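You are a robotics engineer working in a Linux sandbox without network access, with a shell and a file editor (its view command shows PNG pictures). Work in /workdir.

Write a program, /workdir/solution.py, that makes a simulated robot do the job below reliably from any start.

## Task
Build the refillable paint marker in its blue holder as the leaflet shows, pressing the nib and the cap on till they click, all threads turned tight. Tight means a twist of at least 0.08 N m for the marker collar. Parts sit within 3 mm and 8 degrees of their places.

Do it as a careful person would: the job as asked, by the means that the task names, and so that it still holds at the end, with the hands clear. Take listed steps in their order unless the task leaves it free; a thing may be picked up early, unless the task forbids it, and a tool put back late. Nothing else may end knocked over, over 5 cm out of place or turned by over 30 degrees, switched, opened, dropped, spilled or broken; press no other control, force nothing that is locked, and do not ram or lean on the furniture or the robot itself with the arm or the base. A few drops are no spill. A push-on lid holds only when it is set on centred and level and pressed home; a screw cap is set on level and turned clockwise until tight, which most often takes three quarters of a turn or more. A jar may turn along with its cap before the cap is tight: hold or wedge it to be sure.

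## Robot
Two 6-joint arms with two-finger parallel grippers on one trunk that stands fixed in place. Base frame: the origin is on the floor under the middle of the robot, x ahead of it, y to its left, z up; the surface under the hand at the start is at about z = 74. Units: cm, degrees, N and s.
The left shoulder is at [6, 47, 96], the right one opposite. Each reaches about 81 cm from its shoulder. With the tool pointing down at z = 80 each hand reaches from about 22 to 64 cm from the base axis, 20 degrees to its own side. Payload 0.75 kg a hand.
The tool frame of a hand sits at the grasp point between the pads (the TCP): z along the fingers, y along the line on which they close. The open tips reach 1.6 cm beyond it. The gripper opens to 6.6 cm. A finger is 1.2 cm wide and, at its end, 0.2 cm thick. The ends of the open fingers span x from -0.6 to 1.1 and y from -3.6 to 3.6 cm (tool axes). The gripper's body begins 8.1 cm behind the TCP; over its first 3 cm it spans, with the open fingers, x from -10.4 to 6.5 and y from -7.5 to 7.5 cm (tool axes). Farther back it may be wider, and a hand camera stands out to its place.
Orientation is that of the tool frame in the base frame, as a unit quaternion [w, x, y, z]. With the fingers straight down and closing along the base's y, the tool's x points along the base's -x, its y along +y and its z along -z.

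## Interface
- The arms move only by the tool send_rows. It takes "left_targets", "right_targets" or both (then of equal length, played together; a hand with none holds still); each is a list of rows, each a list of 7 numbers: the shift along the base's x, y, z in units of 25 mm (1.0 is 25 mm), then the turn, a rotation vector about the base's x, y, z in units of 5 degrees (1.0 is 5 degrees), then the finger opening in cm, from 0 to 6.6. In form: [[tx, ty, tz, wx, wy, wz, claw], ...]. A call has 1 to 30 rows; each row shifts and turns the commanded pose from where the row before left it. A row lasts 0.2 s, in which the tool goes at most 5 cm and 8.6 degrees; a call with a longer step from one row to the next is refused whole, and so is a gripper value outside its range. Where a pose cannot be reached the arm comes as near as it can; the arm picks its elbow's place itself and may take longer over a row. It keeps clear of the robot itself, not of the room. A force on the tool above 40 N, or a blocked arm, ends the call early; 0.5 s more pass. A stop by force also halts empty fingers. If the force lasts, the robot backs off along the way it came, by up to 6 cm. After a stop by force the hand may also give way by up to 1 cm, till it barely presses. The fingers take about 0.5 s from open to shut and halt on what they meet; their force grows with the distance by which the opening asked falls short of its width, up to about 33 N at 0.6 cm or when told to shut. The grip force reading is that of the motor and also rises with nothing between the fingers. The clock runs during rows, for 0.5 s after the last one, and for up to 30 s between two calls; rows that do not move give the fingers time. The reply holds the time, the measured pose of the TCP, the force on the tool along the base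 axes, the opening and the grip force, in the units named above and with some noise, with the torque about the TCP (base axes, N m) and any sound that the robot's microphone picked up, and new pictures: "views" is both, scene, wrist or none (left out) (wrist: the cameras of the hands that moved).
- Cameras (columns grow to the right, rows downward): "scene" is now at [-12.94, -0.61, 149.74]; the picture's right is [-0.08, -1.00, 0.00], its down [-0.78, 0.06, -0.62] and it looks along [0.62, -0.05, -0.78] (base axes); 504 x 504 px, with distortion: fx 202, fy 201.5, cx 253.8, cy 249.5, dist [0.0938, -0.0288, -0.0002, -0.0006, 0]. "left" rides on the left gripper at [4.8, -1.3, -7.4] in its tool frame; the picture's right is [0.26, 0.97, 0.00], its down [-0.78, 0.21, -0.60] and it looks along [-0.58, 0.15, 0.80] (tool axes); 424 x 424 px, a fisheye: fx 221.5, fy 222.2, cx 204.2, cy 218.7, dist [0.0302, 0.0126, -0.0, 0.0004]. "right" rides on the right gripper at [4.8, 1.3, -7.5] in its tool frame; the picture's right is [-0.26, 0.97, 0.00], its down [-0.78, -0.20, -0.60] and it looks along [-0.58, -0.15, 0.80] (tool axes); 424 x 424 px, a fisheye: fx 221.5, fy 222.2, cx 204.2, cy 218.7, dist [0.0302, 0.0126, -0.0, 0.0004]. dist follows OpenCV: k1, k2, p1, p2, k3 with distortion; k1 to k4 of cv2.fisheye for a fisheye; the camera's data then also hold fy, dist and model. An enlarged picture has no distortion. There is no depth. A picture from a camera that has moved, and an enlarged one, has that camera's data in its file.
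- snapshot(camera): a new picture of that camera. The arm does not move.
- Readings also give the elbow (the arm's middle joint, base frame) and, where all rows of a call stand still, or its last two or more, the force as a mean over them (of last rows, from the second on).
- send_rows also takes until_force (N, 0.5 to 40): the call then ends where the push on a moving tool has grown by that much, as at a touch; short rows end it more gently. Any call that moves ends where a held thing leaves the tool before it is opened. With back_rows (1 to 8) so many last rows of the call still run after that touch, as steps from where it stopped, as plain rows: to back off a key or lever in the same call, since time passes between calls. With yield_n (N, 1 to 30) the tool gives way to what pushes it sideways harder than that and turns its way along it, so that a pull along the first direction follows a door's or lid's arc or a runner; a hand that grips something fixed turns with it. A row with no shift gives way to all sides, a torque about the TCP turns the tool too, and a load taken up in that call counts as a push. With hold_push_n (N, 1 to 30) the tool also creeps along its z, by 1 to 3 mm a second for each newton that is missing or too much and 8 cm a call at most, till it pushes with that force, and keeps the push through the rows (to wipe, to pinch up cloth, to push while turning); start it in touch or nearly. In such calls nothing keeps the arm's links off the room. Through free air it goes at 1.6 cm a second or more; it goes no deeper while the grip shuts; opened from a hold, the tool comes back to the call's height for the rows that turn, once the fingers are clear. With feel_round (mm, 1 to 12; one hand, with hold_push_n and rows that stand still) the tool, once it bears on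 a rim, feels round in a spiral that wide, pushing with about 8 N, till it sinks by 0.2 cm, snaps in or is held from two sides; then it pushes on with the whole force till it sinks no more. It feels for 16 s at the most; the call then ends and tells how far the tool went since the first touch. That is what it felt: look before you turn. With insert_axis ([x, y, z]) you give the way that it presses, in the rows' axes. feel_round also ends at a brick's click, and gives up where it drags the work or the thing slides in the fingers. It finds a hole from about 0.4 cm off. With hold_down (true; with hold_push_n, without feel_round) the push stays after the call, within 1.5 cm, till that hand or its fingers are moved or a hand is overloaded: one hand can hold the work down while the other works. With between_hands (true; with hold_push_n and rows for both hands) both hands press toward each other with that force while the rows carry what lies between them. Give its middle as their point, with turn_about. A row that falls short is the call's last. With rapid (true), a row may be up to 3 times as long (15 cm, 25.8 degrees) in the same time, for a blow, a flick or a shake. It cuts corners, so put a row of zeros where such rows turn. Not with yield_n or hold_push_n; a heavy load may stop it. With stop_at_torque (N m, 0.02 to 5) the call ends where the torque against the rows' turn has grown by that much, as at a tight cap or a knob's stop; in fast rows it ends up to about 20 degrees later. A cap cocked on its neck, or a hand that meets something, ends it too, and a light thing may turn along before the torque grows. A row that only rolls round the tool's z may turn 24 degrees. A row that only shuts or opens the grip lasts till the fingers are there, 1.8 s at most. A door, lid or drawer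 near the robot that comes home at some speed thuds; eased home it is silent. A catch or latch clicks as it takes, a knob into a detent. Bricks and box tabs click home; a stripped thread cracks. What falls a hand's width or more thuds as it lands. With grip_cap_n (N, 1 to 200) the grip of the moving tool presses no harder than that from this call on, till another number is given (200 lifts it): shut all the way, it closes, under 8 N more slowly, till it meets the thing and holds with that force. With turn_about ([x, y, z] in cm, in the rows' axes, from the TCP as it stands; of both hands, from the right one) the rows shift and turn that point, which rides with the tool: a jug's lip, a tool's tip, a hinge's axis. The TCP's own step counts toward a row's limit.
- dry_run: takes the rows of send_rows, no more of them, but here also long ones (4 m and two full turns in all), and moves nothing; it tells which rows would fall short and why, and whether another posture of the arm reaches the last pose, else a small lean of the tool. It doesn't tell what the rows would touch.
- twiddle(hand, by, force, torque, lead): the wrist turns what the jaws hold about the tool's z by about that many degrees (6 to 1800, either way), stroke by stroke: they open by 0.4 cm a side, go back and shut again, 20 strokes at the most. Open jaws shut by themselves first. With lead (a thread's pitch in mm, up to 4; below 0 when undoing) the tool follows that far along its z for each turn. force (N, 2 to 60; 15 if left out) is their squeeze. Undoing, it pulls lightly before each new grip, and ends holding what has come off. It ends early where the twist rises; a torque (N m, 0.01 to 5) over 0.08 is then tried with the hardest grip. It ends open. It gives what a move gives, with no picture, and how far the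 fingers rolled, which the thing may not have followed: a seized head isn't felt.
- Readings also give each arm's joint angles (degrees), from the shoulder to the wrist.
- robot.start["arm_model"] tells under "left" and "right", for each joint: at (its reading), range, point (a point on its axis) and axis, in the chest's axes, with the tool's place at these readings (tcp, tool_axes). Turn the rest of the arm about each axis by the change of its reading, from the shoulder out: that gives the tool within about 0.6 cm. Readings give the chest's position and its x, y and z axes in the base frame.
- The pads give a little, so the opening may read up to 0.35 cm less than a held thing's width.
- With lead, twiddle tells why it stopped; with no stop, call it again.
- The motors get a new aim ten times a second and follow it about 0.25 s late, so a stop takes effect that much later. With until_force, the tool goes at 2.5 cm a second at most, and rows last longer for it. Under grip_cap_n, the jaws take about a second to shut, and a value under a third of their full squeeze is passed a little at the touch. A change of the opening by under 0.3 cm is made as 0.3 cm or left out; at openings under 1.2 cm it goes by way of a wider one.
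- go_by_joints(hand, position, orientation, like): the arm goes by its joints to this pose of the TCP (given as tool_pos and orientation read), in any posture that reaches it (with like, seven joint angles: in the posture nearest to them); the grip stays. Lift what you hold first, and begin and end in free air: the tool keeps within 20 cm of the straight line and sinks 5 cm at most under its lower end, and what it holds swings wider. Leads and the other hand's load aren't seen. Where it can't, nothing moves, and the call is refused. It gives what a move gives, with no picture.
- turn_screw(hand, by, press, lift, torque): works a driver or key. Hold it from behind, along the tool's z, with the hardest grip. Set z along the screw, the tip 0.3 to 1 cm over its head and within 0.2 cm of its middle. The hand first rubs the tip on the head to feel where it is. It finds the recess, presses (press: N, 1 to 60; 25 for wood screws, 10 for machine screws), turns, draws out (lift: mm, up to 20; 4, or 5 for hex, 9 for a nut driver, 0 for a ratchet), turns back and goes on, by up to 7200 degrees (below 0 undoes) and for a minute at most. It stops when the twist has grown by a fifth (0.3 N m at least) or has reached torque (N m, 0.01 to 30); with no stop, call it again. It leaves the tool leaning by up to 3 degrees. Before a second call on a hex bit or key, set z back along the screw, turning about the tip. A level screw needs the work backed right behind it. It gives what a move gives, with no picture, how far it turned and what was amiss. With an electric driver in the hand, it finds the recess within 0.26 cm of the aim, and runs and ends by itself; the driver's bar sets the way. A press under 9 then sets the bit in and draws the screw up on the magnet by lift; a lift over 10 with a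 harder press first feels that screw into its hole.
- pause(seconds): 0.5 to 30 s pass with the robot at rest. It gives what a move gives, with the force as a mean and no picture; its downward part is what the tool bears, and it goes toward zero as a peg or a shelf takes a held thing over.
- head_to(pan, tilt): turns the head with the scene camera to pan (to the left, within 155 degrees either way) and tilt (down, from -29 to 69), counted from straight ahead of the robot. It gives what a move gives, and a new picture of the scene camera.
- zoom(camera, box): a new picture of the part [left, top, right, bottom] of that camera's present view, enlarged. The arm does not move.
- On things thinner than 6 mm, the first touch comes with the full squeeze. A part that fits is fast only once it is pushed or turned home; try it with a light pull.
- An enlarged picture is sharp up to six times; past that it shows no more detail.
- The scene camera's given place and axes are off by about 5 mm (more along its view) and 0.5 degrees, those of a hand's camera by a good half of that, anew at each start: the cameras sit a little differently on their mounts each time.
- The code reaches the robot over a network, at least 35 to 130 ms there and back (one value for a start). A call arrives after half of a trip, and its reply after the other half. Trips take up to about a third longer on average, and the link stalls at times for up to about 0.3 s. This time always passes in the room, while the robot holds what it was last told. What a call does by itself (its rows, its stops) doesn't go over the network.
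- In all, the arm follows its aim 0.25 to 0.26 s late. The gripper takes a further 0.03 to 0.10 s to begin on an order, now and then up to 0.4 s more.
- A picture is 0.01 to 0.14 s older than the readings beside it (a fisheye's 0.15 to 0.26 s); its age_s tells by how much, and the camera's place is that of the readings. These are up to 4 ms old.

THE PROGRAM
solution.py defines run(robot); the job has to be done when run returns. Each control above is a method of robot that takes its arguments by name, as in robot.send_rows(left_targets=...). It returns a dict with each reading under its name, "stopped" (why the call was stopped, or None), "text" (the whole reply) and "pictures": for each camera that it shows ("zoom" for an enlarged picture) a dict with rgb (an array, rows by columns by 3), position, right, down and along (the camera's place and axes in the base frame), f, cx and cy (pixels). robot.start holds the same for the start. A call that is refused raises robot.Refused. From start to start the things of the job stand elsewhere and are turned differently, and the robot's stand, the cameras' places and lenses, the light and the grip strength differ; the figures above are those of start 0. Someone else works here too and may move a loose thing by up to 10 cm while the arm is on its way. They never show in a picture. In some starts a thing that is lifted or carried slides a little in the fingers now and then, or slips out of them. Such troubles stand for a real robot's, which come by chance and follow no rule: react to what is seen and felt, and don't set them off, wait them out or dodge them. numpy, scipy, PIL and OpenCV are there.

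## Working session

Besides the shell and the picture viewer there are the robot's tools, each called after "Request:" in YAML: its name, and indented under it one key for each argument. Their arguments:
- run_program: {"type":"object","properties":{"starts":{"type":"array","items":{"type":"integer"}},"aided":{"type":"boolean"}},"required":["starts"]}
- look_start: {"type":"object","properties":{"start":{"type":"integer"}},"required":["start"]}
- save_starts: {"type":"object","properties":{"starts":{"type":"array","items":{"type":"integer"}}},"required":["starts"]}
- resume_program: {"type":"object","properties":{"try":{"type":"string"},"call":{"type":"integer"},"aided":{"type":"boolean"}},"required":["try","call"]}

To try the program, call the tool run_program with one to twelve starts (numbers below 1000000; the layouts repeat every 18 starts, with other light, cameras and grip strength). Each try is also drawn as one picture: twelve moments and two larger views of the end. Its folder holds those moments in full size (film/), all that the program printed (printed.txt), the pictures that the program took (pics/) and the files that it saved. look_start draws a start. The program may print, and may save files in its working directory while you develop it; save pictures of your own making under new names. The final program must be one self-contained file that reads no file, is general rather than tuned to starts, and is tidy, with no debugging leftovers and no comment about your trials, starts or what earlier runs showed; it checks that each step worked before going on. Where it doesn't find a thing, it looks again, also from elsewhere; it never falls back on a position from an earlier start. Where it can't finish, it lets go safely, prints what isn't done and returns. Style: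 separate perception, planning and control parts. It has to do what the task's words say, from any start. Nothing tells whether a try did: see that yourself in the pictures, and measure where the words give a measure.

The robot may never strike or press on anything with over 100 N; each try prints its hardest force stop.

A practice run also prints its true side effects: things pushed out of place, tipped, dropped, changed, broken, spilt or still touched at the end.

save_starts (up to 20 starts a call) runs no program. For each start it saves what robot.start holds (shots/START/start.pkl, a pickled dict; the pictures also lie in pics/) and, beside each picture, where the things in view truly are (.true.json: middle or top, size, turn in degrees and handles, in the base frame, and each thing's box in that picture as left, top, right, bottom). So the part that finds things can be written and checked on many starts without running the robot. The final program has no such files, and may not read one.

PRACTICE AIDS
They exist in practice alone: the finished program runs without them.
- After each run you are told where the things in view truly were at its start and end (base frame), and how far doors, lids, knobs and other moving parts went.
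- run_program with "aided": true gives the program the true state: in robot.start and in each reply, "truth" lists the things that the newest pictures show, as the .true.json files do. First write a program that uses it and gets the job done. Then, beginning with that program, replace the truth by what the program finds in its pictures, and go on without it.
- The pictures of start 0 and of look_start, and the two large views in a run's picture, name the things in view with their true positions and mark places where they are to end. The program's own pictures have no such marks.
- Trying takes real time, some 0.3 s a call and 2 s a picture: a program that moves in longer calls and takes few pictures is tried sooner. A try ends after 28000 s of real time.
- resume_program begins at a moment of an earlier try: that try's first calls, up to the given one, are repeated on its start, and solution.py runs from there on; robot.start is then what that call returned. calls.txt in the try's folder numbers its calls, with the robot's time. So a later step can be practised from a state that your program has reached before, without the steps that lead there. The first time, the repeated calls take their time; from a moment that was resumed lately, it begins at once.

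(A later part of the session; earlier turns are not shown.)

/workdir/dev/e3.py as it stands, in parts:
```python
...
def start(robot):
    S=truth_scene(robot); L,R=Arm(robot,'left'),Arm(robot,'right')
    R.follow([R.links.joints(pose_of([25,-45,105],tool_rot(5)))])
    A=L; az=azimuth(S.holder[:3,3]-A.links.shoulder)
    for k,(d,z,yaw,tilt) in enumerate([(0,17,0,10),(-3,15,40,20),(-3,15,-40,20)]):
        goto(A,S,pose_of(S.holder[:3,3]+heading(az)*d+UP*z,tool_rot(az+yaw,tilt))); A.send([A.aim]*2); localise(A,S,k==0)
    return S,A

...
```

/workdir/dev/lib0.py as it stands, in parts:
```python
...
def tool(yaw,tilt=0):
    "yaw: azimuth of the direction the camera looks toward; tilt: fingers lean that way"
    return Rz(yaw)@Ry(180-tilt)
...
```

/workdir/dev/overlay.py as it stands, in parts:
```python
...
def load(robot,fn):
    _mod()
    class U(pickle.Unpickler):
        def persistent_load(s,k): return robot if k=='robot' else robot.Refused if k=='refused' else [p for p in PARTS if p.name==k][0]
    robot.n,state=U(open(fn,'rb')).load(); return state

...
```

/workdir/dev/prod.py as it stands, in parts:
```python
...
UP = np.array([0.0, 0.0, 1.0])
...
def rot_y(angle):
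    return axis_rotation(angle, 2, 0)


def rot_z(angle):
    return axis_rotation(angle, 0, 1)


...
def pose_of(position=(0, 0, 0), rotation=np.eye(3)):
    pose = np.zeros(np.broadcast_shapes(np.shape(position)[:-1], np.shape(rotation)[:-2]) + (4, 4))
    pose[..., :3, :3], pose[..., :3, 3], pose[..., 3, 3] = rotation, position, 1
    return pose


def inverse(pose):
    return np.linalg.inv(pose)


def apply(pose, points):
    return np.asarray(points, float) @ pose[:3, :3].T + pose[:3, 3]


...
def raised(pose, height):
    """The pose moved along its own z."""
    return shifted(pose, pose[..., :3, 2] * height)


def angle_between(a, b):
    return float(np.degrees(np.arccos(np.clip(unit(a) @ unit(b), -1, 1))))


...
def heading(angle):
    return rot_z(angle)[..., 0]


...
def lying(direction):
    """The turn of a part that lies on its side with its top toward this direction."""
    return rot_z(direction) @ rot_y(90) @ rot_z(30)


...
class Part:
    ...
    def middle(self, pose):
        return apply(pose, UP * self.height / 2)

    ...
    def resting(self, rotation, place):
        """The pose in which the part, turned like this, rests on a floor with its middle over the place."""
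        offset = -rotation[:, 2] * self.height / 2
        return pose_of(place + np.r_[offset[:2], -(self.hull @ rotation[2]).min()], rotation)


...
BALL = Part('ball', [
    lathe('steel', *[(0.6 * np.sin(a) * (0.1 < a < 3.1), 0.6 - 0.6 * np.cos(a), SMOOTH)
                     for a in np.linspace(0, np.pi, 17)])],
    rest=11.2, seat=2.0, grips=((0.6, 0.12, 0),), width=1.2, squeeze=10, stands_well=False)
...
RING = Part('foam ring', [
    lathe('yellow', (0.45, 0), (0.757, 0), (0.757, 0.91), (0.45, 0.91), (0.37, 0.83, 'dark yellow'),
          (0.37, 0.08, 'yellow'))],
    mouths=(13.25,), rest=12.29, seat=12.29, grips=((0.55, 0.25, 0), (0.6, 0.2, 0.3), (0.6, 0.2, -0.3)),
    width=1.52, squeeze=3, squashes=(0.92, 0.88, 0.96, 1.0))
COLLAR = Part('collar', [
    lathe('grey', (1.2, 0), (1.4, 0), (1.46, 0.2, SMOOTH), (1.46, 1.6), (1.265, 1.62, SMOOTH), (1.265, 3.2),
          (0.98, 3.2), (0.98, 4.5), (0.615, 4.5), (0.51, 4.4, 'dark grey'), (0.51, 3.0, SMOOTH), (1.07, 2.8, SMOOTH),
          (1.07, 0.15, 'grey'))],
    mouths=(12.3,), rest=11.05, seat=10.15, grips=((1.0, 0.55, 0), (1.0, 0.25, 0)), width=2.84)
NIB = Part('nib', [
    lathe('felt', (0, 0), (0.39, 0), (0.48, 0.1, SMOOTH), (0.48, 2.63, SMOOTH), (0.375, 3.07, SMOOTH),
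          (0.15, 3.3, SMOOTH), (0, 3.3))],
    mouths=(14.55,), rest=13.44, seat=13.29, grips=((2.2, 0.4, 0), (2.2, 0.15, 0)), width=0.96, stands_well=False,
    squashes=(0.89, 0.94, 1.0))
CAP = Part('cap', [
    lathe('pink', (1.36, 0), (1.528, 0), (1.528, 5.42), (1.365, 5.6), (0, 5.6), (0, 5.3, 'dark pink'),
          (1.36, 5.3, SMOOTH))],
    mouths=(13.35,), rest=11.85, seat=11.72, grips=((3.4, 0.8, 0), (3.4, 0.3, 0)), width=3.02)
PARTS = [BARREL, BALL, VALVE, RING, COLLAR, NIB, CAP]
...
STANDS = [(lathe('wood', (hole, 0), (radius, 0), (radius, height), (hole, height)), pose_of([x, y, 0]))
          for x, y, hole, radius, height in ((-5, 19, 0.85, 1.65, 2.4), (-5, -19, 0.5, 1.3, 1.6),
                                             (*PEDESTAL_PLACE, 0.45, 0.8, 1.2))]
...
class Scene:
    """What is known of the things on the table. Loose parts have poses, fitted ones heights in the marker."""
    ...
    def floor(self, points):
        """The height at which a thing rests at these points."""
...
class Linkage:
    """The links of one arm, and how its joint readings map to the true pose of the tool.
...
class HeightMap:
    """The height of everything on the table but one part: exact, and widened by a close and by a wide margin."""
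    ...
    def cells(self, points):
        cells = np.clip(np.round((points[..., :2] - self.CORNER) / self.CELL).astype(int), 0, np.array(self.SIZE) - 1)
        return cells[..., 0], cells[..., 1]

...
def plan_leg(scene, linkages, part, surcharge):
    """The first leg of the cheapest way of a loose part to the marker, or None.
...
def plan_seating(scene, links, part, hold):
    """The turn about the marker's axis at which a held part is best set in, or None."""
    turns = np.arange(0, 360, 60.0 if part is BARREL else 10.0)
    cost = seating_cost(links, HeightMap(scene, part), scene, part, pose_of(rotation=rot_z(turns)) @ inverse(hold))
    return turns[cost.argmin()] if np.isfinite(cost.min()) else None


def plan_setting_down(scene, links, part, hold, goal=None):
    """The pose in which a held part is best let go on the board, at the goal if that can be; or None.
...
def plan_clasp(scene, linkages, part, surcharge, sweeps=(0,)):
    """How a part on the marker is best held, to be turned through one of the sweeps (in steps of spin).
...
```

View /workdir/tmp/m.png

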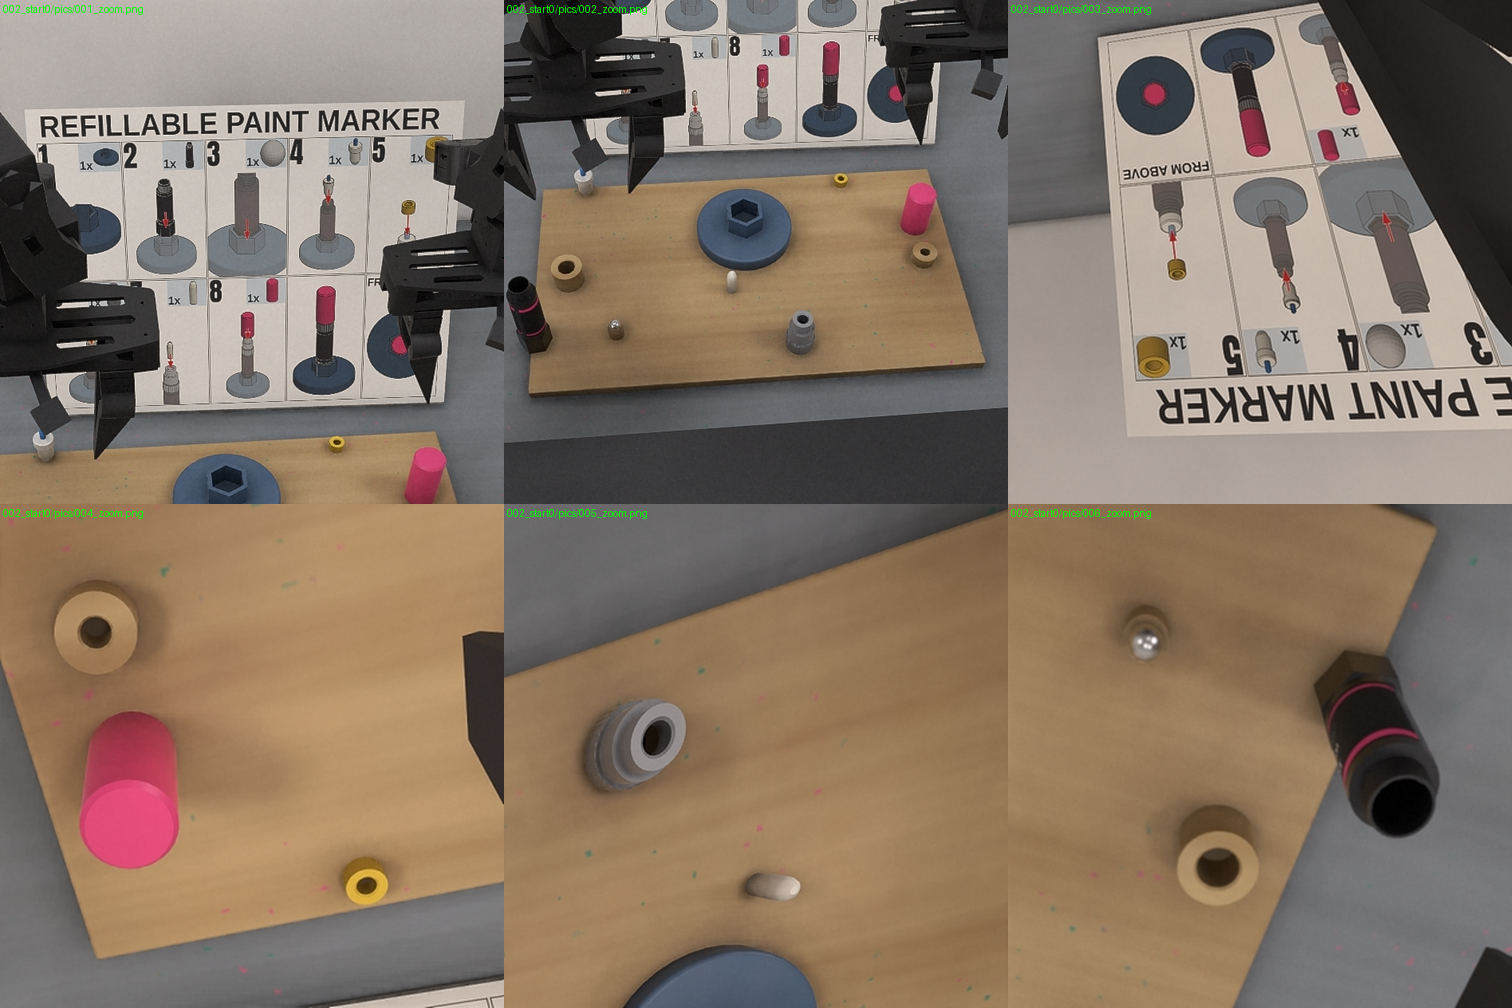

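Request:
run_program:
  starts: [108,109,110,111,112,113,114,115,116,117,118,119]
  aided: false

```text
start 108: the program ran to its end; ended at 554 s after 356 calls; force stops 0; side effects: none; picture: runs/035_start108/film.png
truly, at the start (base frame, cm): marker barrel middle [32.3, 14.5, 80.1], turned 68.0 degrees; mixing ball middle [32.5, 6.5, 76.8], turned 90.0 degrees; marker valve middle [51.7, 10.0, 77.2], turned 74.0 degrees; foam ring middle [50.9, -19.3, 75.6], turned -134.0 degrees; marker collar middle [30.1, -11.8, 77.4], turned -166.0 degrees; felt nib middle [36.9, -5.5, 76.8], turned 159.0 degrees; broad marker cap middle [44.2, -26.5, 78.0], turned 100.0 degrees; marker holder middle [44.5, -7.5, 77.1], turned -90.0 degrees; marker parts board middle [39.5, -7.5, 75.8], turned -90.0 degrees; marker leaflet middle [67.2, -11.3, 87.3], turned -91.0 degrees
truly, at the end (base frame, cm): marker barrel middle [44.5, -7.5, 81.7], turned 30.0 degrees; marker valve middle [44.4, -7.6, 86.5], turned 37.0 degrees; foam ring middle [44.4, -7.5, 87.9], turned -99.0 degrees; marker collar middle [44.5, -7.5, 87.6], turned 163.0 degrees; felt nib middle [44.5, -7.5, 90.2], turned 178.0 degrees; broad marker cap middle [44.5, -7.5, 89.7], turned 120.0 degrees; small green gouache pot middle [40.0, 65.2, 76.0], turned -81.0 degrees; small lemon gouache pot middle [46.6, 65.2, 76.0], turned -90.0 degrees; small gold gouache pot middle [40.0, 71.8, 76.0], turned -90.0 degrees

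start 109: the program ran to its end; ended at 677 s after 413 calls; force stops 0; side effects: none; picture: runs/035_start109/film.png
truly, at the start (base frame, cm): marker barrel middle [48.6, -7.7, 80.1], turned -128.0 degrees; mixing ball middle [37.5, 16.5, 76.8], turned 90.0 degrees; marker valve middle [37.8, -10.7, 77.2], turned -43.0 degrees; foam ring middle [47.2, -18.8, 75.6], turned 10.0 degrees; marker collar middle [55.4, -9.3, 77.4], turned 8.0 degrees; felt nib middle [50.5, -21.3, 75.6], turned 0.0 degrees; broad marker cap middle [42.8, 11.8, 78.0], turned 92.0 degrees; marker parts board middle [44.5, 2.5, 75.8], turned -90.0 degrees; marker holder middle [49.5, 2.5, 77.1], turned -90.0 degrees
truly, at the end (base frame, cm): marker barrel middle [49.5, 2.5, 81.7], turned -90.0 degrees; marker collar middle [49.5, 2.5, 87.6], turned 38.0 degrees; broad marker cap middle [49.5, 2.5, 89.7], turned 63.0 degrees

start 110: the program ran to its end; ended at 627 s after 374 calls; force stops 0; side effects: none; picture: runs/035_start110/film.png
truly, at the start (base frame, cm): marker barrel middle [38.0, 28.9, 75.5], turned -177.0 degrees; mixing ball middle [32.5, 11.5, 76.8], turned 90.0 degrees; marker valve middle [45.7, 7.8, 77.2], turned 51.0 degrees; foam ring middle [33.6, -0.4, 75.6], turned 148.0 degrees; marker collar middle [55.0, -6.7, 75.3], turned 95.0 degrees; felt nib middle [39.0, -26.5, 75.6], turned -149.0 degrees; broad marker cap middle [55.7, -26.2, 75.5], turned -119.0 degrees; marker parts board middle [39.5, -2.5, 75.8], turned -90.0 degrees; marker holder middle [44.5, -2.5, 77.1], turned -90.0 degrees; marker leaflet middle [71.4, 2.7, 87.3], turned -98.0 degrees
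truly, at the end (base frame, cm): marker barrel middle [44.5, -2.5, 81.7], turned 87.0 degrees; marker valve middle [44.5, -2.5, 86.5], turned 62.0 degrees; foam ring middle [44.5, -2.5, 87.9], turned -168.0 degrees; marker collar middle [44.5, -2.5, 87.6], turned 82.0 degrees; felt nib middle [44.5, -2.5, 90.2], turned -65.0 degrees; broad marker cap middle [44.5, -2.5, 89.7], turned -142.0 degrees; small green gouache pot middle [40.0, 70.2, 76.0], turned -81.0 degrees; small lemon gouache pot middle [46.6, 70.2, 76.0], turned -90.0 degrees

start 111: the program ran to its end; ended at 625 s after 385 calls; force stops 0; side effects: none; picture: runs/035_start111/film.png
truly, at the start (base frame, cm): marker barrel middle [49.7, -19.3, 80.1], turned 59.0 degrees; mixing ball middle [37.5, 11.5, 76.8], turned 90.0 degrees; marker valve middle [58.4, 15.5, 76.0], turned -33.0 degrees; foam ring middle [50.0, 9.2, 75.6], turned -73.0 degrees; marker collar middle [36.0, 7.0, 77.4], turned -153.0 degrees; felt nib middle [41.9, -3.1, 76.8], turned -38.0 degrees; broad marker cap middle [51.7, -13.2, 78.0], turned -45.0 degrees; marker parts board middle [44.5, -2.5, 75.8], turned -90.0 degrees; marker holder middle [49.5, -2.5, 77.1], turned -90.0 degrees; marker leaflet middle [71.3, -1.6, 87.3], turned -90.0 degrees
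truly, at the end (base frame, cm): marker barrel middle [49.5, -2.5, 81.7], turned 87.0 degrees; marker valve middle [49.5, -2.4, 86.5], turned -36.0 degrees; foam ring middle [49.4, -2.4, 87.9], turned -121.0 degrees; marker collar middle [49.5, -2.5, 87.6], turned -156.0 degrees; felt nib middle [49.5, -2.5, 90.2], turned -21.0 degrees; broad marker cap middle [49.5, -2.5, 89.7], turned -14.0 degrees

start 112: the program ran to its end; ended at 694 s after 418 calls; force stops 0; side effects: none; picture: runs/035_start112/film.png
truly, at the start (base frame, cm): marker barrel middle [56.4, -7.3, 80.1], turned 127.0 degrees; mixing ball middle [37.5, 16.5, 76.8], turned 90.0 degrees; marker valve middle [37.8, 5.2, 77.2], turned 54.0 degrees; marker collar middle [47.2, -23.4, 75.3], turned -5.0 degrees; felt nib middle [36.6, -9.2, 76.8], turned 97.0 degrees; broad marker cap middle [35.3, 11.4, 78.0], turned -8.0 degrees; marker parts board middle [44.5, 2.5, 75.8], turned -90.0 degrees; marker holder middle [49.5, 2.5, 77.1], turned -90.0 degrees
truly, at the end (base frame, cm): marker barrel middle [49.5, 2.5, 81.7], turned 148.0 degrees; marker collar middle [49.5, 2.5, 87.6], turned -131.0 degrees; broad marker cap middle [49.5, 2.5, 89.7], turned -61.0 degrees

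start 113: the program ran to its end; ended at 491 s after 322 calls; force stops 0; side effects: none; picture: runs/035_start113/film.png
truly, at the start (base frame, cm): marker barrel middle [32.1, 19.9, 80.1], turned -126.0 degrees; mixing ball middle [32.5, 31.5, 76.8], turned 90.0 degrees; marker valve middle [45.0, 5.6, 77.2], turned 86.0 degrees; foam ring middle [38.7, 5.4, 75.6], turned 78.0 degrees; marker collar middle [35.9, 13.4, 77.4], turned 147.0 degrees; felt nib middle [35.8, 0.3, 76.8], turned 100.0 degrees; broad marker cap middle [50.0, 7.3, 78.0], turned 128.0 degrees; marker parts board middle [39.5, 17.5, 75.8], turned -90.0 degrees; marker holder middle [44.5, 17.5, 77.1], turned -90.0 degrees; marker leaflet middle [67.2, 21.5, 87.3], turned -81.0 degrees
truly, at the end (base frame, cm): marker barrel middle [44.5, 17.5, 81.7], turned -90.0 degrees; marker collar middle [44.5, 17.5, 87.6], turned 136.0 degrees; broad marker cap middle [44.5, 17.5, 89.7], turned 117.0 degrees; marker parts board middle [39.5, 17.5, 75.8], turned -90.0 degrees; marker holder middle [44.5, 17.5, 77.1], turned -90.0 degrees

start 114: the program ran to its end; ended at 622 s after 393 calls; force stops 0; side effects: none; picture: runs/035_start114/film.png
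truly, at the start (base frame, cm): marker barrel middle [38.1, 6.0, 80.1], turned -49.0 degrees; mixing ball middle [32.5, 6.5, 76.8], turned 90.0 degrees; marker valve middle [36.4, 0.7, 77.2], turned 130.0 degrees; foam ring middle [53.5, 2.9, 74.4], turned -74.0 degrees; marker collar middle [35.1, -3.5, 77.4], turned 93.0 degrees; felt nib middle [37.5, -14.7, 76.8], turned 126.0 degrees; broad marker cap middle [45.3, 2.0, 78.0], turned -70.0 degrees; marker parts board middle [39.5, -7.5, 75.8], turned -90.0 degrees; marker holder middle [44.5, -7.5, 77.1], turned -90.0 degrees; marker leaflet middle [69.6, 2.7, 87.3], turned -95.0 degrees
truly, at the end (base frame, cm): marker barrel middle [44.5, -7.5, 81.7], turned -90.0 degrees; marker collar middle [44.5, -7.5, 87.6], turned 72.0 degrees; felt nib middle [44.5, -7.5, 90.2], turned 114.0 degrees; broad marker cap middle [44.5, -7.5, 89.7], turned -39.0 degrees; small green gouache pot middle [40.0, 65.2, 76.0], turned -81.0 degrees; small lemon gouache pot middle [46.6, 65.2, 76.0], turned -90.0 degrees; small gold gouache pot middle [40.0, 71.8, 76.0], turned -90.0 degrees; small white gouache pot middle [46.6, 71.8, 76.0], turned -99.0 degrees; small rose gouache pot middle [53.2, 65.2, 76.0], turned -99.0 degrees

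start 115: the program ran to its end; ended at 554 s after 352 calls; force stops 0; side effects: none; picture: runs/035_start115/film.png
truly, at the start (base frame, cm): marker barrel middle [32.6, -5.2, 80.1], turned -84.0 degrees; mixing ball middle [27.5, 21.5, 76.8], turned 90.0 degrees; marker valve middle [30.6, 14.4, 77.2], turned 96.0 degrees; foam ring middle [46.6, 17.5, 75.6], turned -2.0 degrees; marker collar middle [27.2, -2.4, 77.4], turned -33.0 degrees; felt nib middle [35.4, 15.1, 76.8], turned 17.0 degrees; broad marker cap middle [44.0, -4.4, 78.0], turned 9.0 degrees; marker holder middle [39.5, 7.5, 77.1], turned -90.0 degrees; marker parts board middle [34.5, 7.5, 75.8], turned -90.0 degrees; marker leaflet middle [67.8, 12.0, 87.3], turned -75.0 degrees
truly, at the end (base frame, cm): marker barrel middle [39.6, 7.5, 81.7], turned -90.0 degrees; marker collar middle [39.6, 7.5, 87.6], turned 46.0 degrees; broad marker cap middle [39.6, 7.5, 89.7], turned -3.0 degrees

start 116: the program ran to its end; ended at 632 s after 396 calls; force stops 0; side effects: none; picture: runs/035_start116/film.png
truly, at the start (base frame, cm): marker barrel middle [36.3, 21.6, 80.1], turned 24.0 degrees; mixing ball middle [32.5, 26.5, 76.8], turned 90.0 degrees; marker valve middle [34.3, 9.2, 77.2], turned -54.0 degrees; foam ring middle [44.5, 30.8, 75.6], turned -12.0 degrees; marker collar middle [57.5, -3.9, 75.3], turned -75.0 degrees; broad marker cap middle [45.5, -0.3, 78.0], turned 54.0 degrees; marker parts board middle [39.5, 12.5, 75.8], turned -90.0 degrees; marker holder middle [44.5, 12.5, 77.1], turned -90.0 degrees
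truly, at the end (base frame, cm): marker barrel middle [44.5, 12.5, 81.7], turned 29.0 degrees; marker collar middle [44.5, 12.5, 87.6], turned -21.0 degrees; broad marker cap middle [44.5, 12.5, 89.7], turned 65.0 degrees

start 117: the program ran to its end; ended at 630 s after 380 calls; force stops 0; side effects: none; picture: runs/035_start117/film.png
truly, at the start (base frame, cm): marker barrel middle [38.8, -8.4, 80.1], turned 124.0 degrees; mixing ball middle [32.5, 16.5, 76.8], turned 90.0 degrees; marker valve middle [34.7, 27.4, 75.0], turned -128.0 degrees; foam ring middle [30.9, -3.5, 75.6], turned 63.0 degrees; marker collar middle [31.5, -15.3, 77.4], turned 106.0 degrees; felt nib middle [29.5, -0.8, 76.8], turned -178.0 degrees; broad marker cap middle [56.8, -20.0, 75.5], turned 85.0 degrees; marker parts board middle [39.5, 2.5, 75.8], turned -90.0 degrees; marker holder middle [44.5, 2.5, 77.1], turned -90.0 degrees; marker leaflet middle [73.2, 10.8, 87.3], turned -83.0 degrees
truly, at the end (base frame, cm): marker barrel middle [44.5, 2.5, 81.7], turned 147.0 degrees; marker collar middle [44.5, 2.5, 87.6], turned 123.0 degrees; broad marker cap middle [44.5, 2.5, 89.7], turned 149.0 degrees; small green gouache pot middle [40.0, 75.2, 76.0], turned -81.0 degrees

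start 118: the program ran to its end; ended at 542 s after 344 calls; force stops 0; side effects: none; picture: runs/035_start118/film.png
truly, at the start (base frame, cm): marker barrel middle [35.9, -1.2, 80.1], turned 1.0 degrees; mixing ball middle [32.5, 21.5, 76.8], turned 90.0 degrees; marker valve middle [52.4, 8.7, 77.2], turned 151.0 degrees; foam ring middle [29.8, -3.0, 75.6], turned 101.0 degrees; marker collar middle [50.5, 24.3, 77.4], turned 120.0 degrees; felt nib middle [32.5, 2.2, 76.8], turned 59.0 degrees; broad marker cap middle [35.3, 12.7, 78.0], turned -53.0 degrees; marker parts board middle [39.5, 7.5, 75.8], turned -90.0 degrees; marker holder middle [44.5, 7.5, 77.1], turned -90.0 degrees; marker leaflet middle [72.7, 7.7, 87.3], turned -103.0 degrees
truly, at the end (base frame, cm): marker barrel middle [44.5, 7.5, 81.7], turned 28.0 degrees; marker collar middle [44.5, 7.5, 87.6], turned 104.0 degrees; broad marker cap middle [44.5, 7.5, 89.7], turned -39.0 degrees

start 119: the program ran to its end; ended at 564 s after 362 calls; force stops 0; side effects: none; picture: runs/035_start119/film.png
truly, at the start (base frame, cm): marker barrel middle [52.5, -4.9, 75.4], turned -127.0 degrees; mixing ball middle [27.5, 21.5, 76.8], turned 90.0 degrees; marker valve middle [38.0, 28.0, 77.2], turned 49.0 degrees; foam ring middle [31.3, -17.1, 74.4], turned -106.0 degrees; marker collar middle [31.9, -5.5, 77.4], turned -99.0 degrees; felt nib middle [48.9, 12.9, 75.6], turned 57.0 degrees; broad marker cap middle [37.6, -18.8, 75.5], turned -1.0 degrees; marker holder middle [39.5, 7.5, 77.1], turned -90.0 degrees; marker parts board middle [34.5, 7.5, 75.8], turned -90.0 degrees; marker leaflet middle [65.5, 5.2, 87.3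], turned -80.0 degrees
truly, at the end (base frame, cm): marker barrel middle [39.6, 7.5, 81.7], turned -30.0 degrees; marker collar middle [39.6, 7.5, 87.6], turned -91.0 degrees; broad marker cap middle [39.6, 7.5, 89.7], turned 134.0 degrees
```

```bash
cd /workdir && cp solution.py tmp/solution_035.py; ls runs/035_start108 | head; sed -n '1,5p;200,206p' runs/035_start108/calls.txt | cut -c1-260; grep -c "" runs/035_start1*/printed.txt; grep -il "snap\|torque" runs/035_start108/*.txt
```

```text
calls.txt
film
film.png
pics
printed.txt
solution.py
1 3.6 s send_rows
2 6.2 s send_rows
3 6.3 s snapshot
4 6.7 s zoom
5 6.8 s zoom
200 311.7 s send_rows
201 312.7 s send_rows
202 317.4 s send_rows
203 317.5 s zoom
204 319.6 s send_rows
205 321.0 s send_rows
206 325.6 s send_rows
runs/035_start108/printed.txt:0
runs/035_start109/printed.txt:0
runs/035_start110/printed.txt:0
runs/035_start111/printed.txt:0
runs/035_start112/printed.txt:0
runs/035_start113/printed.txt:0
runs/035_start114/printed.txt:0
runs/035_start115/printed.txt:0
runs/035_start116/printed.txt:0
runs/035_start117/printed.txt:0
runs/035_start118/printed.txt:0
runs/035_start119/printed.txt:0
runs/035_start108/calls.txt
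```

View /workdir/runs/035_start110/film.png

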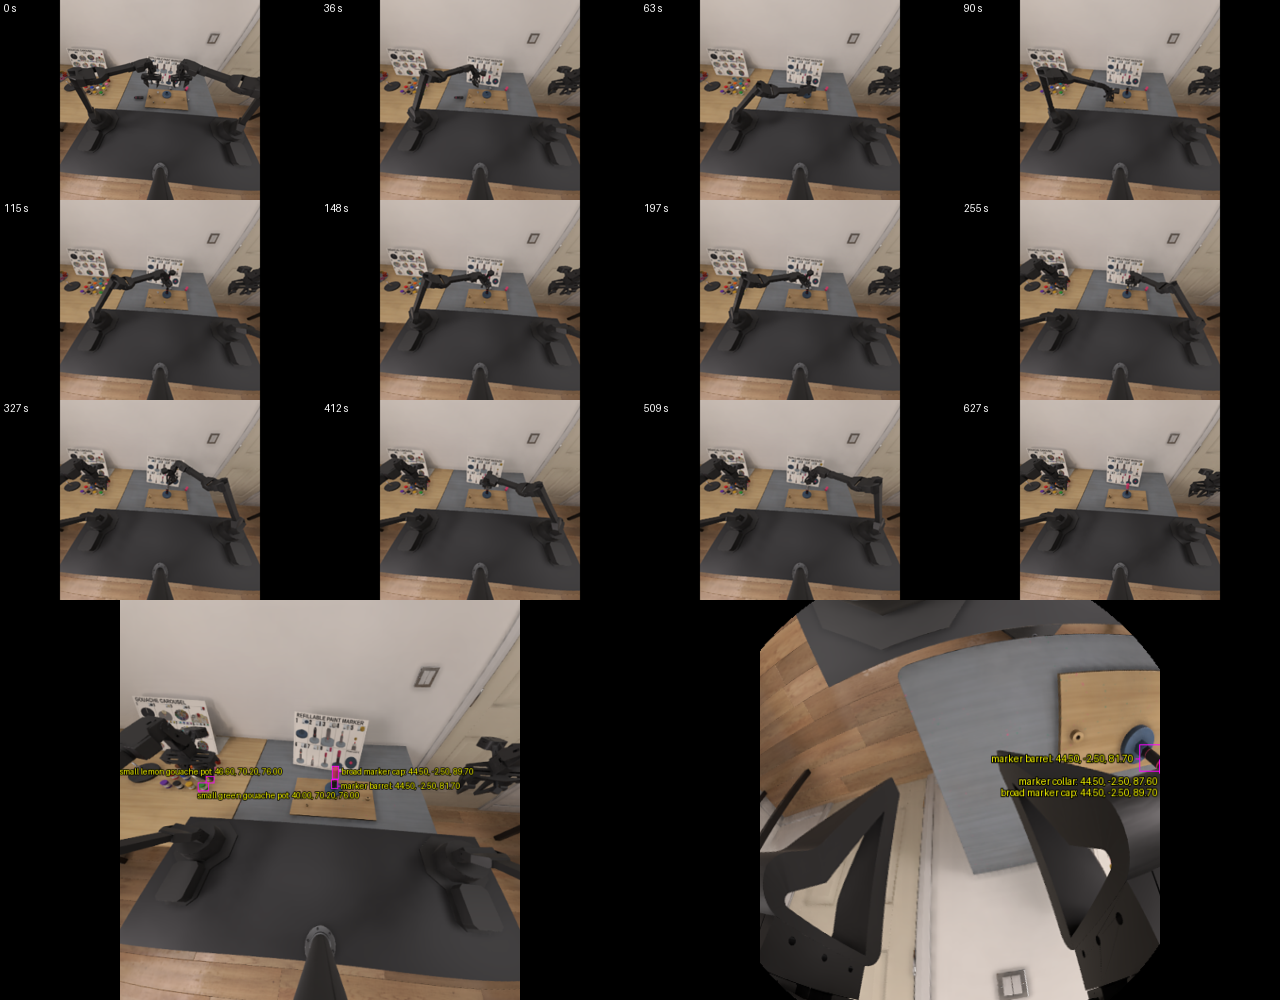

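```bash
cd /workdir && for d in runs/035_start*; do echo "$d: $(grep -c -i torque $d/calls.txt) torque stops; other: $(grep -i stopped $d/calls.txt | grep -v -i torque | cut -c1-140)"; done; grep -i torque runs/035_start108/calls.txt | cut -c1-220
python3 - <<'E'
import json,glob,numpy as np
np.set_printoptions(precision=1,suppress=True,linewidth=200)
for n in range(18):
    T={}
    for f in glob.glob(f'/workdir/shots/{n}/pics/*.true.json'):
        d=json.load(open(f)); d=d if isinstance(d,list) else d.get('things',d)
        for t in d: T[t['name']]=t
    if n==0: print(list(T.values())[0])
    h=[t for k,t in T.items() if 'holder' in k]
    print(n,h[0]['centre'][:2] if h else None,[(k.split()[-1],t['centre'],t.get('tilt')) for k,t in T.items() if k.split()[-1] in('barrel','valve','ring','collar','nib','cap')])
E
```

```text
runs/035_start108: 0 torque stops; other: 
runs/035_start109: 0 torque stops; other: 
runs/035_start110: 0 torque stops; other: 
runs/035_start111: 0 torque stops; other: 
runs/035_start112: 0 torque stops; other: 
runs/035_start113: 0 torque stops; other: 
runs/035_start114: 0 torque stops; other: 
runs/035_start115: 0 torque stops; other: 
runs/035_start116: 0 torque stops; other: 
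runs/035_start117: 0 torque stops; other: 
runs/035_start118: 0 torque stops; other: 
runs/035_start119: 0 torque stops; other: 
{'name': 'marker barrel', 'centre': [32.3, 14.5, 80.1], 'size': [2.8, 3.2, 9.9], 'yaw': 68.0, 'tilt': 0, 'foot_top_z': [75.2, 85.1], 'box': [232, 124, 261, 163]}
0 [44.5, -7.5] [('barrel', [32.3, 14.5, 80.1], 0), ('valve', [51.7, 10.0, 77.2], 0), ('ring', [50.9, -19.3, 75.6], 0), ('collar', [30.1, -11.8, 77.4], 0), ('nib', [36.9, -5.5, 76.8], 0), ('cap', [44.2, -26.5, 78.0], 0)]
1 [49.5, 2.5] [('barrel', [48.6, -7.7, 80.1], 0), ('valve', [37.8, -10.7, 77.2], 0), ('ring', [47.2, -18.8, 75.6], 0), ('collar', [55.4, -9.3, 77.4], 0), ('nib', [50.5, -21.3, 75.6], 0), ('cap', [42.8, 11.8, 78.0], 0)]
2 [44.5, -2.5] [('barrel', [38.0, 28.9, 75.5], 93), ('valve', [45.7, 7.8, 77.2], 0), ('ring', [33.6, -0.4, 75.6], 0), ('collar', [55.0, -6.7, 75.3], 93), ('nib', [39.0, -26.5, 75.6], 0), ('cap', [55.7, -26.2, 75.5], 89)]
3 [49.5, -2.5] [('barrel', [49.7, -19.3, 80.1], 0), ('valve', [58.4, 15.5, 76.0], 0), ('ring', [50.0, 9.2, 75.6], 0), ('collar', [36.0, 7.0, 77.4], 0), ('nib', [41.9, -3.1, 76.8], 0), ('cap', [51.7, -13.2, 78.0], 0)]
4 [49.5, 2.5] [('barrel', [56.4, -7.3, 80.1], 0), ('valve', [37.8, 5.2, 77.2], 0), ('ring', [50.3, -13.5, 75.6], 0), ('collar', [47.2, -23.4, 75.3], 97), ('nib', [36.6, -9.2, 76.8], 0), ('cap', [35.3, 11.4, 78.0], 0)]
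5 [44.5, 17.5] [('barrel', [32.1, 19.9, 80.1], 0), ('valve', [45.0, 5.6, 77.2], 0), ('ring', [38.7, 5.4, 75.6], 0), ('collar', [35.9, 13.4, 77.4], 0), ('nib', [35.8, 0.3, 76.8], 0), ('cap', [50.0, 7.3, 78.0], 0)]
6 [44.5, -7.5] [('barrel', [38.1, 6.0, 80.1], 0), ('valve', [36.4, 0.7, 77.2], 0), ('ring', [53.5, 2.9, 74.4], 0), ('collar', [35.1, -3.5, 77.4], 0), ('nib', [37.5, -14.7, 76.8], 0), ('cap', [45.3, 2.0, 78.0], 0)]
7 [39.5, 7.5] [('barrel', [32.6, -5.2, 80.1], 0), ('valve', [30.6, 14.4, 77.2], 0), ('ring', [46.6, 17.5, 75.6], 0), ('collar', [27.2, -2.4, 77.4], 0), ('nib', [35.4, 15.1, 76.8], 0), ('cap', [44.0, -4.4, 78.0], 0)]
8 [44.5, 12.5] [('barrel', [36.3, 21.6, 80.1], 0), ('valve', [34.3, 9.2, 77.2], 0), ('ring', [44.5, 30.8, 75.6], 0), ('collar', [57.5, -3.9, 75.3], 94), ('cap', [45.5, -0.3, 78.0], 0)]
9 [44.5, 2.5] [('barrel', [38.8, -8.4, 80.1], 0), ('valve', [34.7, 27.4, 75.0], 82), ('ring', [30.9, -3.5, 75.6], 0), ('collar', [31.5, -15.3, 77.4], 0), ('nib', [29.5, -0.8, 76.8], 0), ('cap', [56.8, -20.0, 75.5], 89)]
10 [44.5, 7.5] [('barrel', [35.9, -1.2, 80.1], 0), ('valve', [52.4, 8.7, 77.2], 0), ('ring', [29.8, -3.0, 75.6], 0), ('collar', [50.5, 24.3, 77.4], 0), ('nib', [32.5, 2.2, 76.8], 0), ('cap', [35.3, 12.7, 78.0], 0)]
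11 [39.5, 7.5] [('barrel', [52.5, -4.9, 75.4], 90), ('valve', [38.0, 28.0, 77.2], 0), ('ring', [31.3, -17.1, 74.4], 180), ('collar', [31.9, -5.5, 77.4], 0), ('nib', [48.9, 12.9, 75.6], 0), ('cap', [37.6, -18.8, 75.5], 90)]
12 [49.5, 7.5] [('barrel', [35.8, 27.6, 80.1], 0), ('valve', [58.4, 24.3, 76.0], 0), ('ring', [55.7, -13.1, 75.6], 0), ('collar', [43.8, -1.8, 77.4], 0), ('nib', [56.9, 19.0, 76.8], 0), ('cap', [35.1, -16.5, 76.8], 0)]
13 [39.5, 2.5] [('barrel', [29.6, 22.8, 80.1], 0), ('valve', [27.7, 11.7, 77.2], 0), ('ring', [35.9, -7.3, 75.6], 0), ('collar', [43.8, -14.2, 77.4], 0), ('nib', [35.1, 13.2, 76.8], 0), ('cap', [44.8, -23.4, 75.5], 90)]
14 [39.5, 7.5] [('barrel', [30.8, 38.3, 75.4], 90), ('valve', [47.3, 22.4, 77.2], 0), ('ring', [29.3, 10.9, 75.6], 0), ('collar', [26.8, -11.4, 77.4], 0), ('nib', [48.7, -7.9, 75.6], 0), ('cap', [28.6, 6.4, 78.0], 0)]
15 [44.5, 12.5] [('barrel', [48.7, 32.4, 80.1], 0), ('valve', [55.4, 23.8, 75.0], 82), ('ring', [40.2, 2.0, 75.6], 0), ('collar', [37.3, -2.1, 77.4], 0), ('nib', [29.8, 20.7, 76.8], 0), ('cap', [30.3, 15.0, 78.0], 0)]
16 [44.5, 7.5] [('barrel', [31.8, 2.0, 80.1], 0), ('valve', [29.2, 25.2, 77.2], 0), ('ring', [46.0, -2.6, 75.6], 0), ('collar', [36.6, 20.4, 77.4], 0), ('nib', [52.1, 5.2, 76.8], 0), ('cap', [47.2, -17.8, 75.5], 89)]
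17 [44.5, 2.5] [('barrel', [51.9, 23.5, 80.1], 0), ('valve', [40.1, 26.1, 76.0], 0), ('ring', [46.6, -12.2, 75.6], 0), ('collar', [36.3, -2.6, 77.4], 0), ('nib', [47.7, -6.7, 76.8], 0), ('cap', [30.6, -13.9, 78.0], 0)]
```

```bash
cd /workdir && for f in runs/030*/log.txt runs/034*/log.txt; do echo "$(dirname $f | cut -d_ -f2): $(grep -E '^  stroke' $f | awk '{printf "%s%d ", ($2=="True"?"*":""), $3}') | $(grep -E '^  press' $f | grep -E 'snap|click' | awk '{print $2}' | tr '\n' ' ')"; done; grep -h "torque grew" runs/034_start72/log.txt | cut -c1-250
```

```text
start36: 119 119 120 120 119 119 119 119 120 *24 *5  | 9.5 
start37: 90 90 90 90 90 90 90 90 90 90 90 90 *16 *18  | 9.5 7.0 
start38: 119 120 120 120 120 120 120 120 120 *14 *13  | 7.0 7.0 
start39: 90 89 90 89 89 89 89 89 89 90 90 89 *21 *2  | 9.5 4.5 
start40: 89 90 90 90 90 90 90 90 90 90 90 90 *24 *5  | 9.5 7.0 
start41: 120 120 120 120 120 120 120 119 118 *14 *23  | 9.5 4.5 
start42: 119 120 120 120 120 120 119 119 120 *16 *14  | 9.5 4.5 
start43: 119 120 119 119 120 119 119 120 119 *9 *3  | 7.0 4.5 
start44: 119 120 120 119 120 119 120 120 120 *13 *6  | 9.5 4.5 
start45: 89 89 89 89 89 89 89 89 89 90 89 89 *13 *12  | 9.5 4.5 
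start47: 120 120 120 120 120 120 120 120 120 *3 *7  | 12.0 7.0 
start60: 120 119 120 120 120 120 120 120 120 *13 *3  | 9.5 7.0 
start72: 120 119 119 119 119 119 120 120 119 *7 *3  | 12.0 4.5 
start74:  | 
start75: 90 89 89 89 89 89 89 89 89 89 89 89 *21 *4  | 9.5 4.5 
start76: 89 90 90 90 90 90 90 90 90 90 90 90 *4 *4  | 9.5 7.0 
start80: 119 120 120 119 119 120 119 119 119 *17 *1  | 9.5 4.5 
start81: 90 90 90 90 90 90 90 90 90 90 90 89 *13 *13  | 9.5 7.0 
start83: 120 120 120 120 120 119 119 119 119 *23 *3  | 12.0 4.5 
start84: 90 89 90 89 89 89 89 89 89 89 89 90 *13 *10  | 9.5 7.0 
start86:  | 
start87: 119 120 120 119 120 120 120 120 119 *27 *3  | 7.0 4.5 
  # 359 send_rows stopped in row 3 (right hand): the torque grew by the amount asked; the commanded pose is now the measured one |  {'stopped in row 3 (right hand)': 'the torque grew by the amount asked; the commanded pose is now the measured one'}
  # 366 send_rows stopped in row 3 (right hand): the torque grew by the amount asked; the commanded pose is now the measured one |  {'stopped in row 3 (right hand)': 'the torque grew by the amount asked; the commanded pose is now the measured one'}
```

```bash
cd /workdir && export OMP_NUM_THREADS=1 && cat > tmp/g.py <<'E'
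exec(open('/workdir/dev/off.py').read())
st=pickle.load(open('/workdir/shots/0/start.pkl','rb')); LK={s:Linkage(st['arm_model'][s]['point'][1]+np.array(st['chest position'])) for s in('left','right')}
def log(*a): pass
def layout(seed):
    rng=np.random.default_rng(seed)
    hx,hy=[(44.5,-7.5),(49.5,2.5),(44.5,-2.5),(49.5,-2.5),(44.5,17.5),(39.5,7.5),(44.5,12.5),(44.5,2.5),(44.5,7.5),(49.5,7.5),(39.5,2.5),(49.5,-7.5),(49.5,12.5),(39.5,-12.5),(44.5,-17.5)][rng.integers(15)]
    H=pose_of([hx,hy,75.2]); L=pose_of([hx+rng.uniform(12,19),hy+rng.uniform(-10,10),74],rot_z(rng.uniform(-12,12))@rot_y(28))
    S=Scene(H,H,L); S.loose[BALL]=H@raised(STANDS[-1][1],1.0)
    for p in PARTS:
        if p is BALL: continue
        while True:
            lie=p not in(RING,NIB) and rng.random()<.2
            xy=np.r_[hx+rng.uniform(-15,13),hy+rng.uniform(-28,28),0]
            if xy[0]>58.5 or xy[0]<26: continue
            xy[2]=S.floor(xy+UP*75)
            if xy[2]>75.3 or (lie and xy[2]>74.5) or (not lie and xy[2]<74.5 and rng.random()<.7): continue
            P=p.resting(lying(rng.uniform(0,360)) if lie else rot_z(rng.uniform(0,360)),xy)
            pts=apply(P,p.hull); hm=HeightMap(S); ring=np.concatenate([pts+heading(a)*.3 for a in range(0,360,45)])
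            if hm.wide[hm.cells(ring)].max()>xy[2]+.1 or S.floor(pts).min()<xy[2]-.1: continue
            S.loose[p]=P; break
    return S
if __name__=='__main__':
  for n in range(int(sys.argv[1]),int(sys.argv[2])):
    S=layout(n); line=f'{n:3d} {S.holder[:2,3]}'; fee={'left':0,'right':0}
    for p in PARTS:
        line+=f' | {p.name[:4]}'
        for k in range(4):
            leg=plan_leg(S,LK,p,fee)
            if leg is None: line+=f' NONE {p.middle(S.loose[p])} {S.loose[p][:3,2]}'; break
            lean=angle_between(-leg.tool[:3,2],S.loose[p][:3,2]); line+=f' {leg.side[0]}{lean:.0f}/{leg.cost:.0f}'
            hold=inverse(leg.tool)@S.loose[p]
            if leg.goal is None:
                if plan_seating(S,LK[leg.side],p,hold) is None: line+='!'
                break
            g=plan_setting_down(S,LK[leg.side],p,hold,leg.goal); line+='>'+('U' if g[2,2]>.7 else 'L'); S.loose[p]=g
        del S.loose[p]; S.fitted[p]=p.seat
        if p in (COLLAR,NIB,CAP):
            c=plan_clasp(S,LK,p,fee,(4,6,9,12) if p is COLLAR else (0,))
            if c is None: line+=' [NONE]'
    print(line,flush=True)
E
(timeout 560 python3 tmp/g.py 0 60 > tmp/g0.txt &  timeout 560 python3 tmp/g.py 60 120 > tmp/g1.txt; wait); cat tmp/g0.txt tmp/g1.txt | wc -l; grep -h "NONE\|!" tmp/g0.txt tmp/g1.txt | cut -c1-230
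```

```text
120
```

```bash
cd /workdir && cat tmp/g0.txt tmp/g1.txt | grep -E "/(1[2-9]|[2-9][0-9])" | cut -c1-200 | head -20; head -5 tmp/g0.txt
```

```text
  0 [49.5 12.5] | barr l20/0 | ball l10/0 | valv l20/0 | foam l10/0 | coll l10/0 | nib l60/12 | cap l10/1
 65 [44.5 -2.5] | barr r20/0 | ball r30/0 | valv l51/25>L r50/3 | foam r20/1 | coll r20/0 | nib r20/1 | cap l30/0
  0 [49.5 12.5] | barr l20/0 | ball l10/0 | valv l20/0 | foam l10/0 | coll l10/0 | nib l60/12 | cap l10/1
  1 [44.5  2.5] | barr r30/0 | ball l10/0 | valv r30/0 | foam r20/0 | coll l20/0 | nib l20/1 | cap l20/0
  2 [49.5 12.5] | barr l40/2 | ball l10/0 | valv l20/0 | foam l10/0 | coll l10/0 | nib l50/3 | cap l30/0
  3 [49.5 12.5] | barr l30/0 | ball l10/0 | valv l20/0 | foam r50/4 | coll l10/0 | nib l10/0 | cap l20/0
  4 [39.5  2.5] | barr l10/0 | ball l10/1 | valv l10/0 | foam r20/0 | coll l20/0 | nib l20/0 | cap l10/0
```

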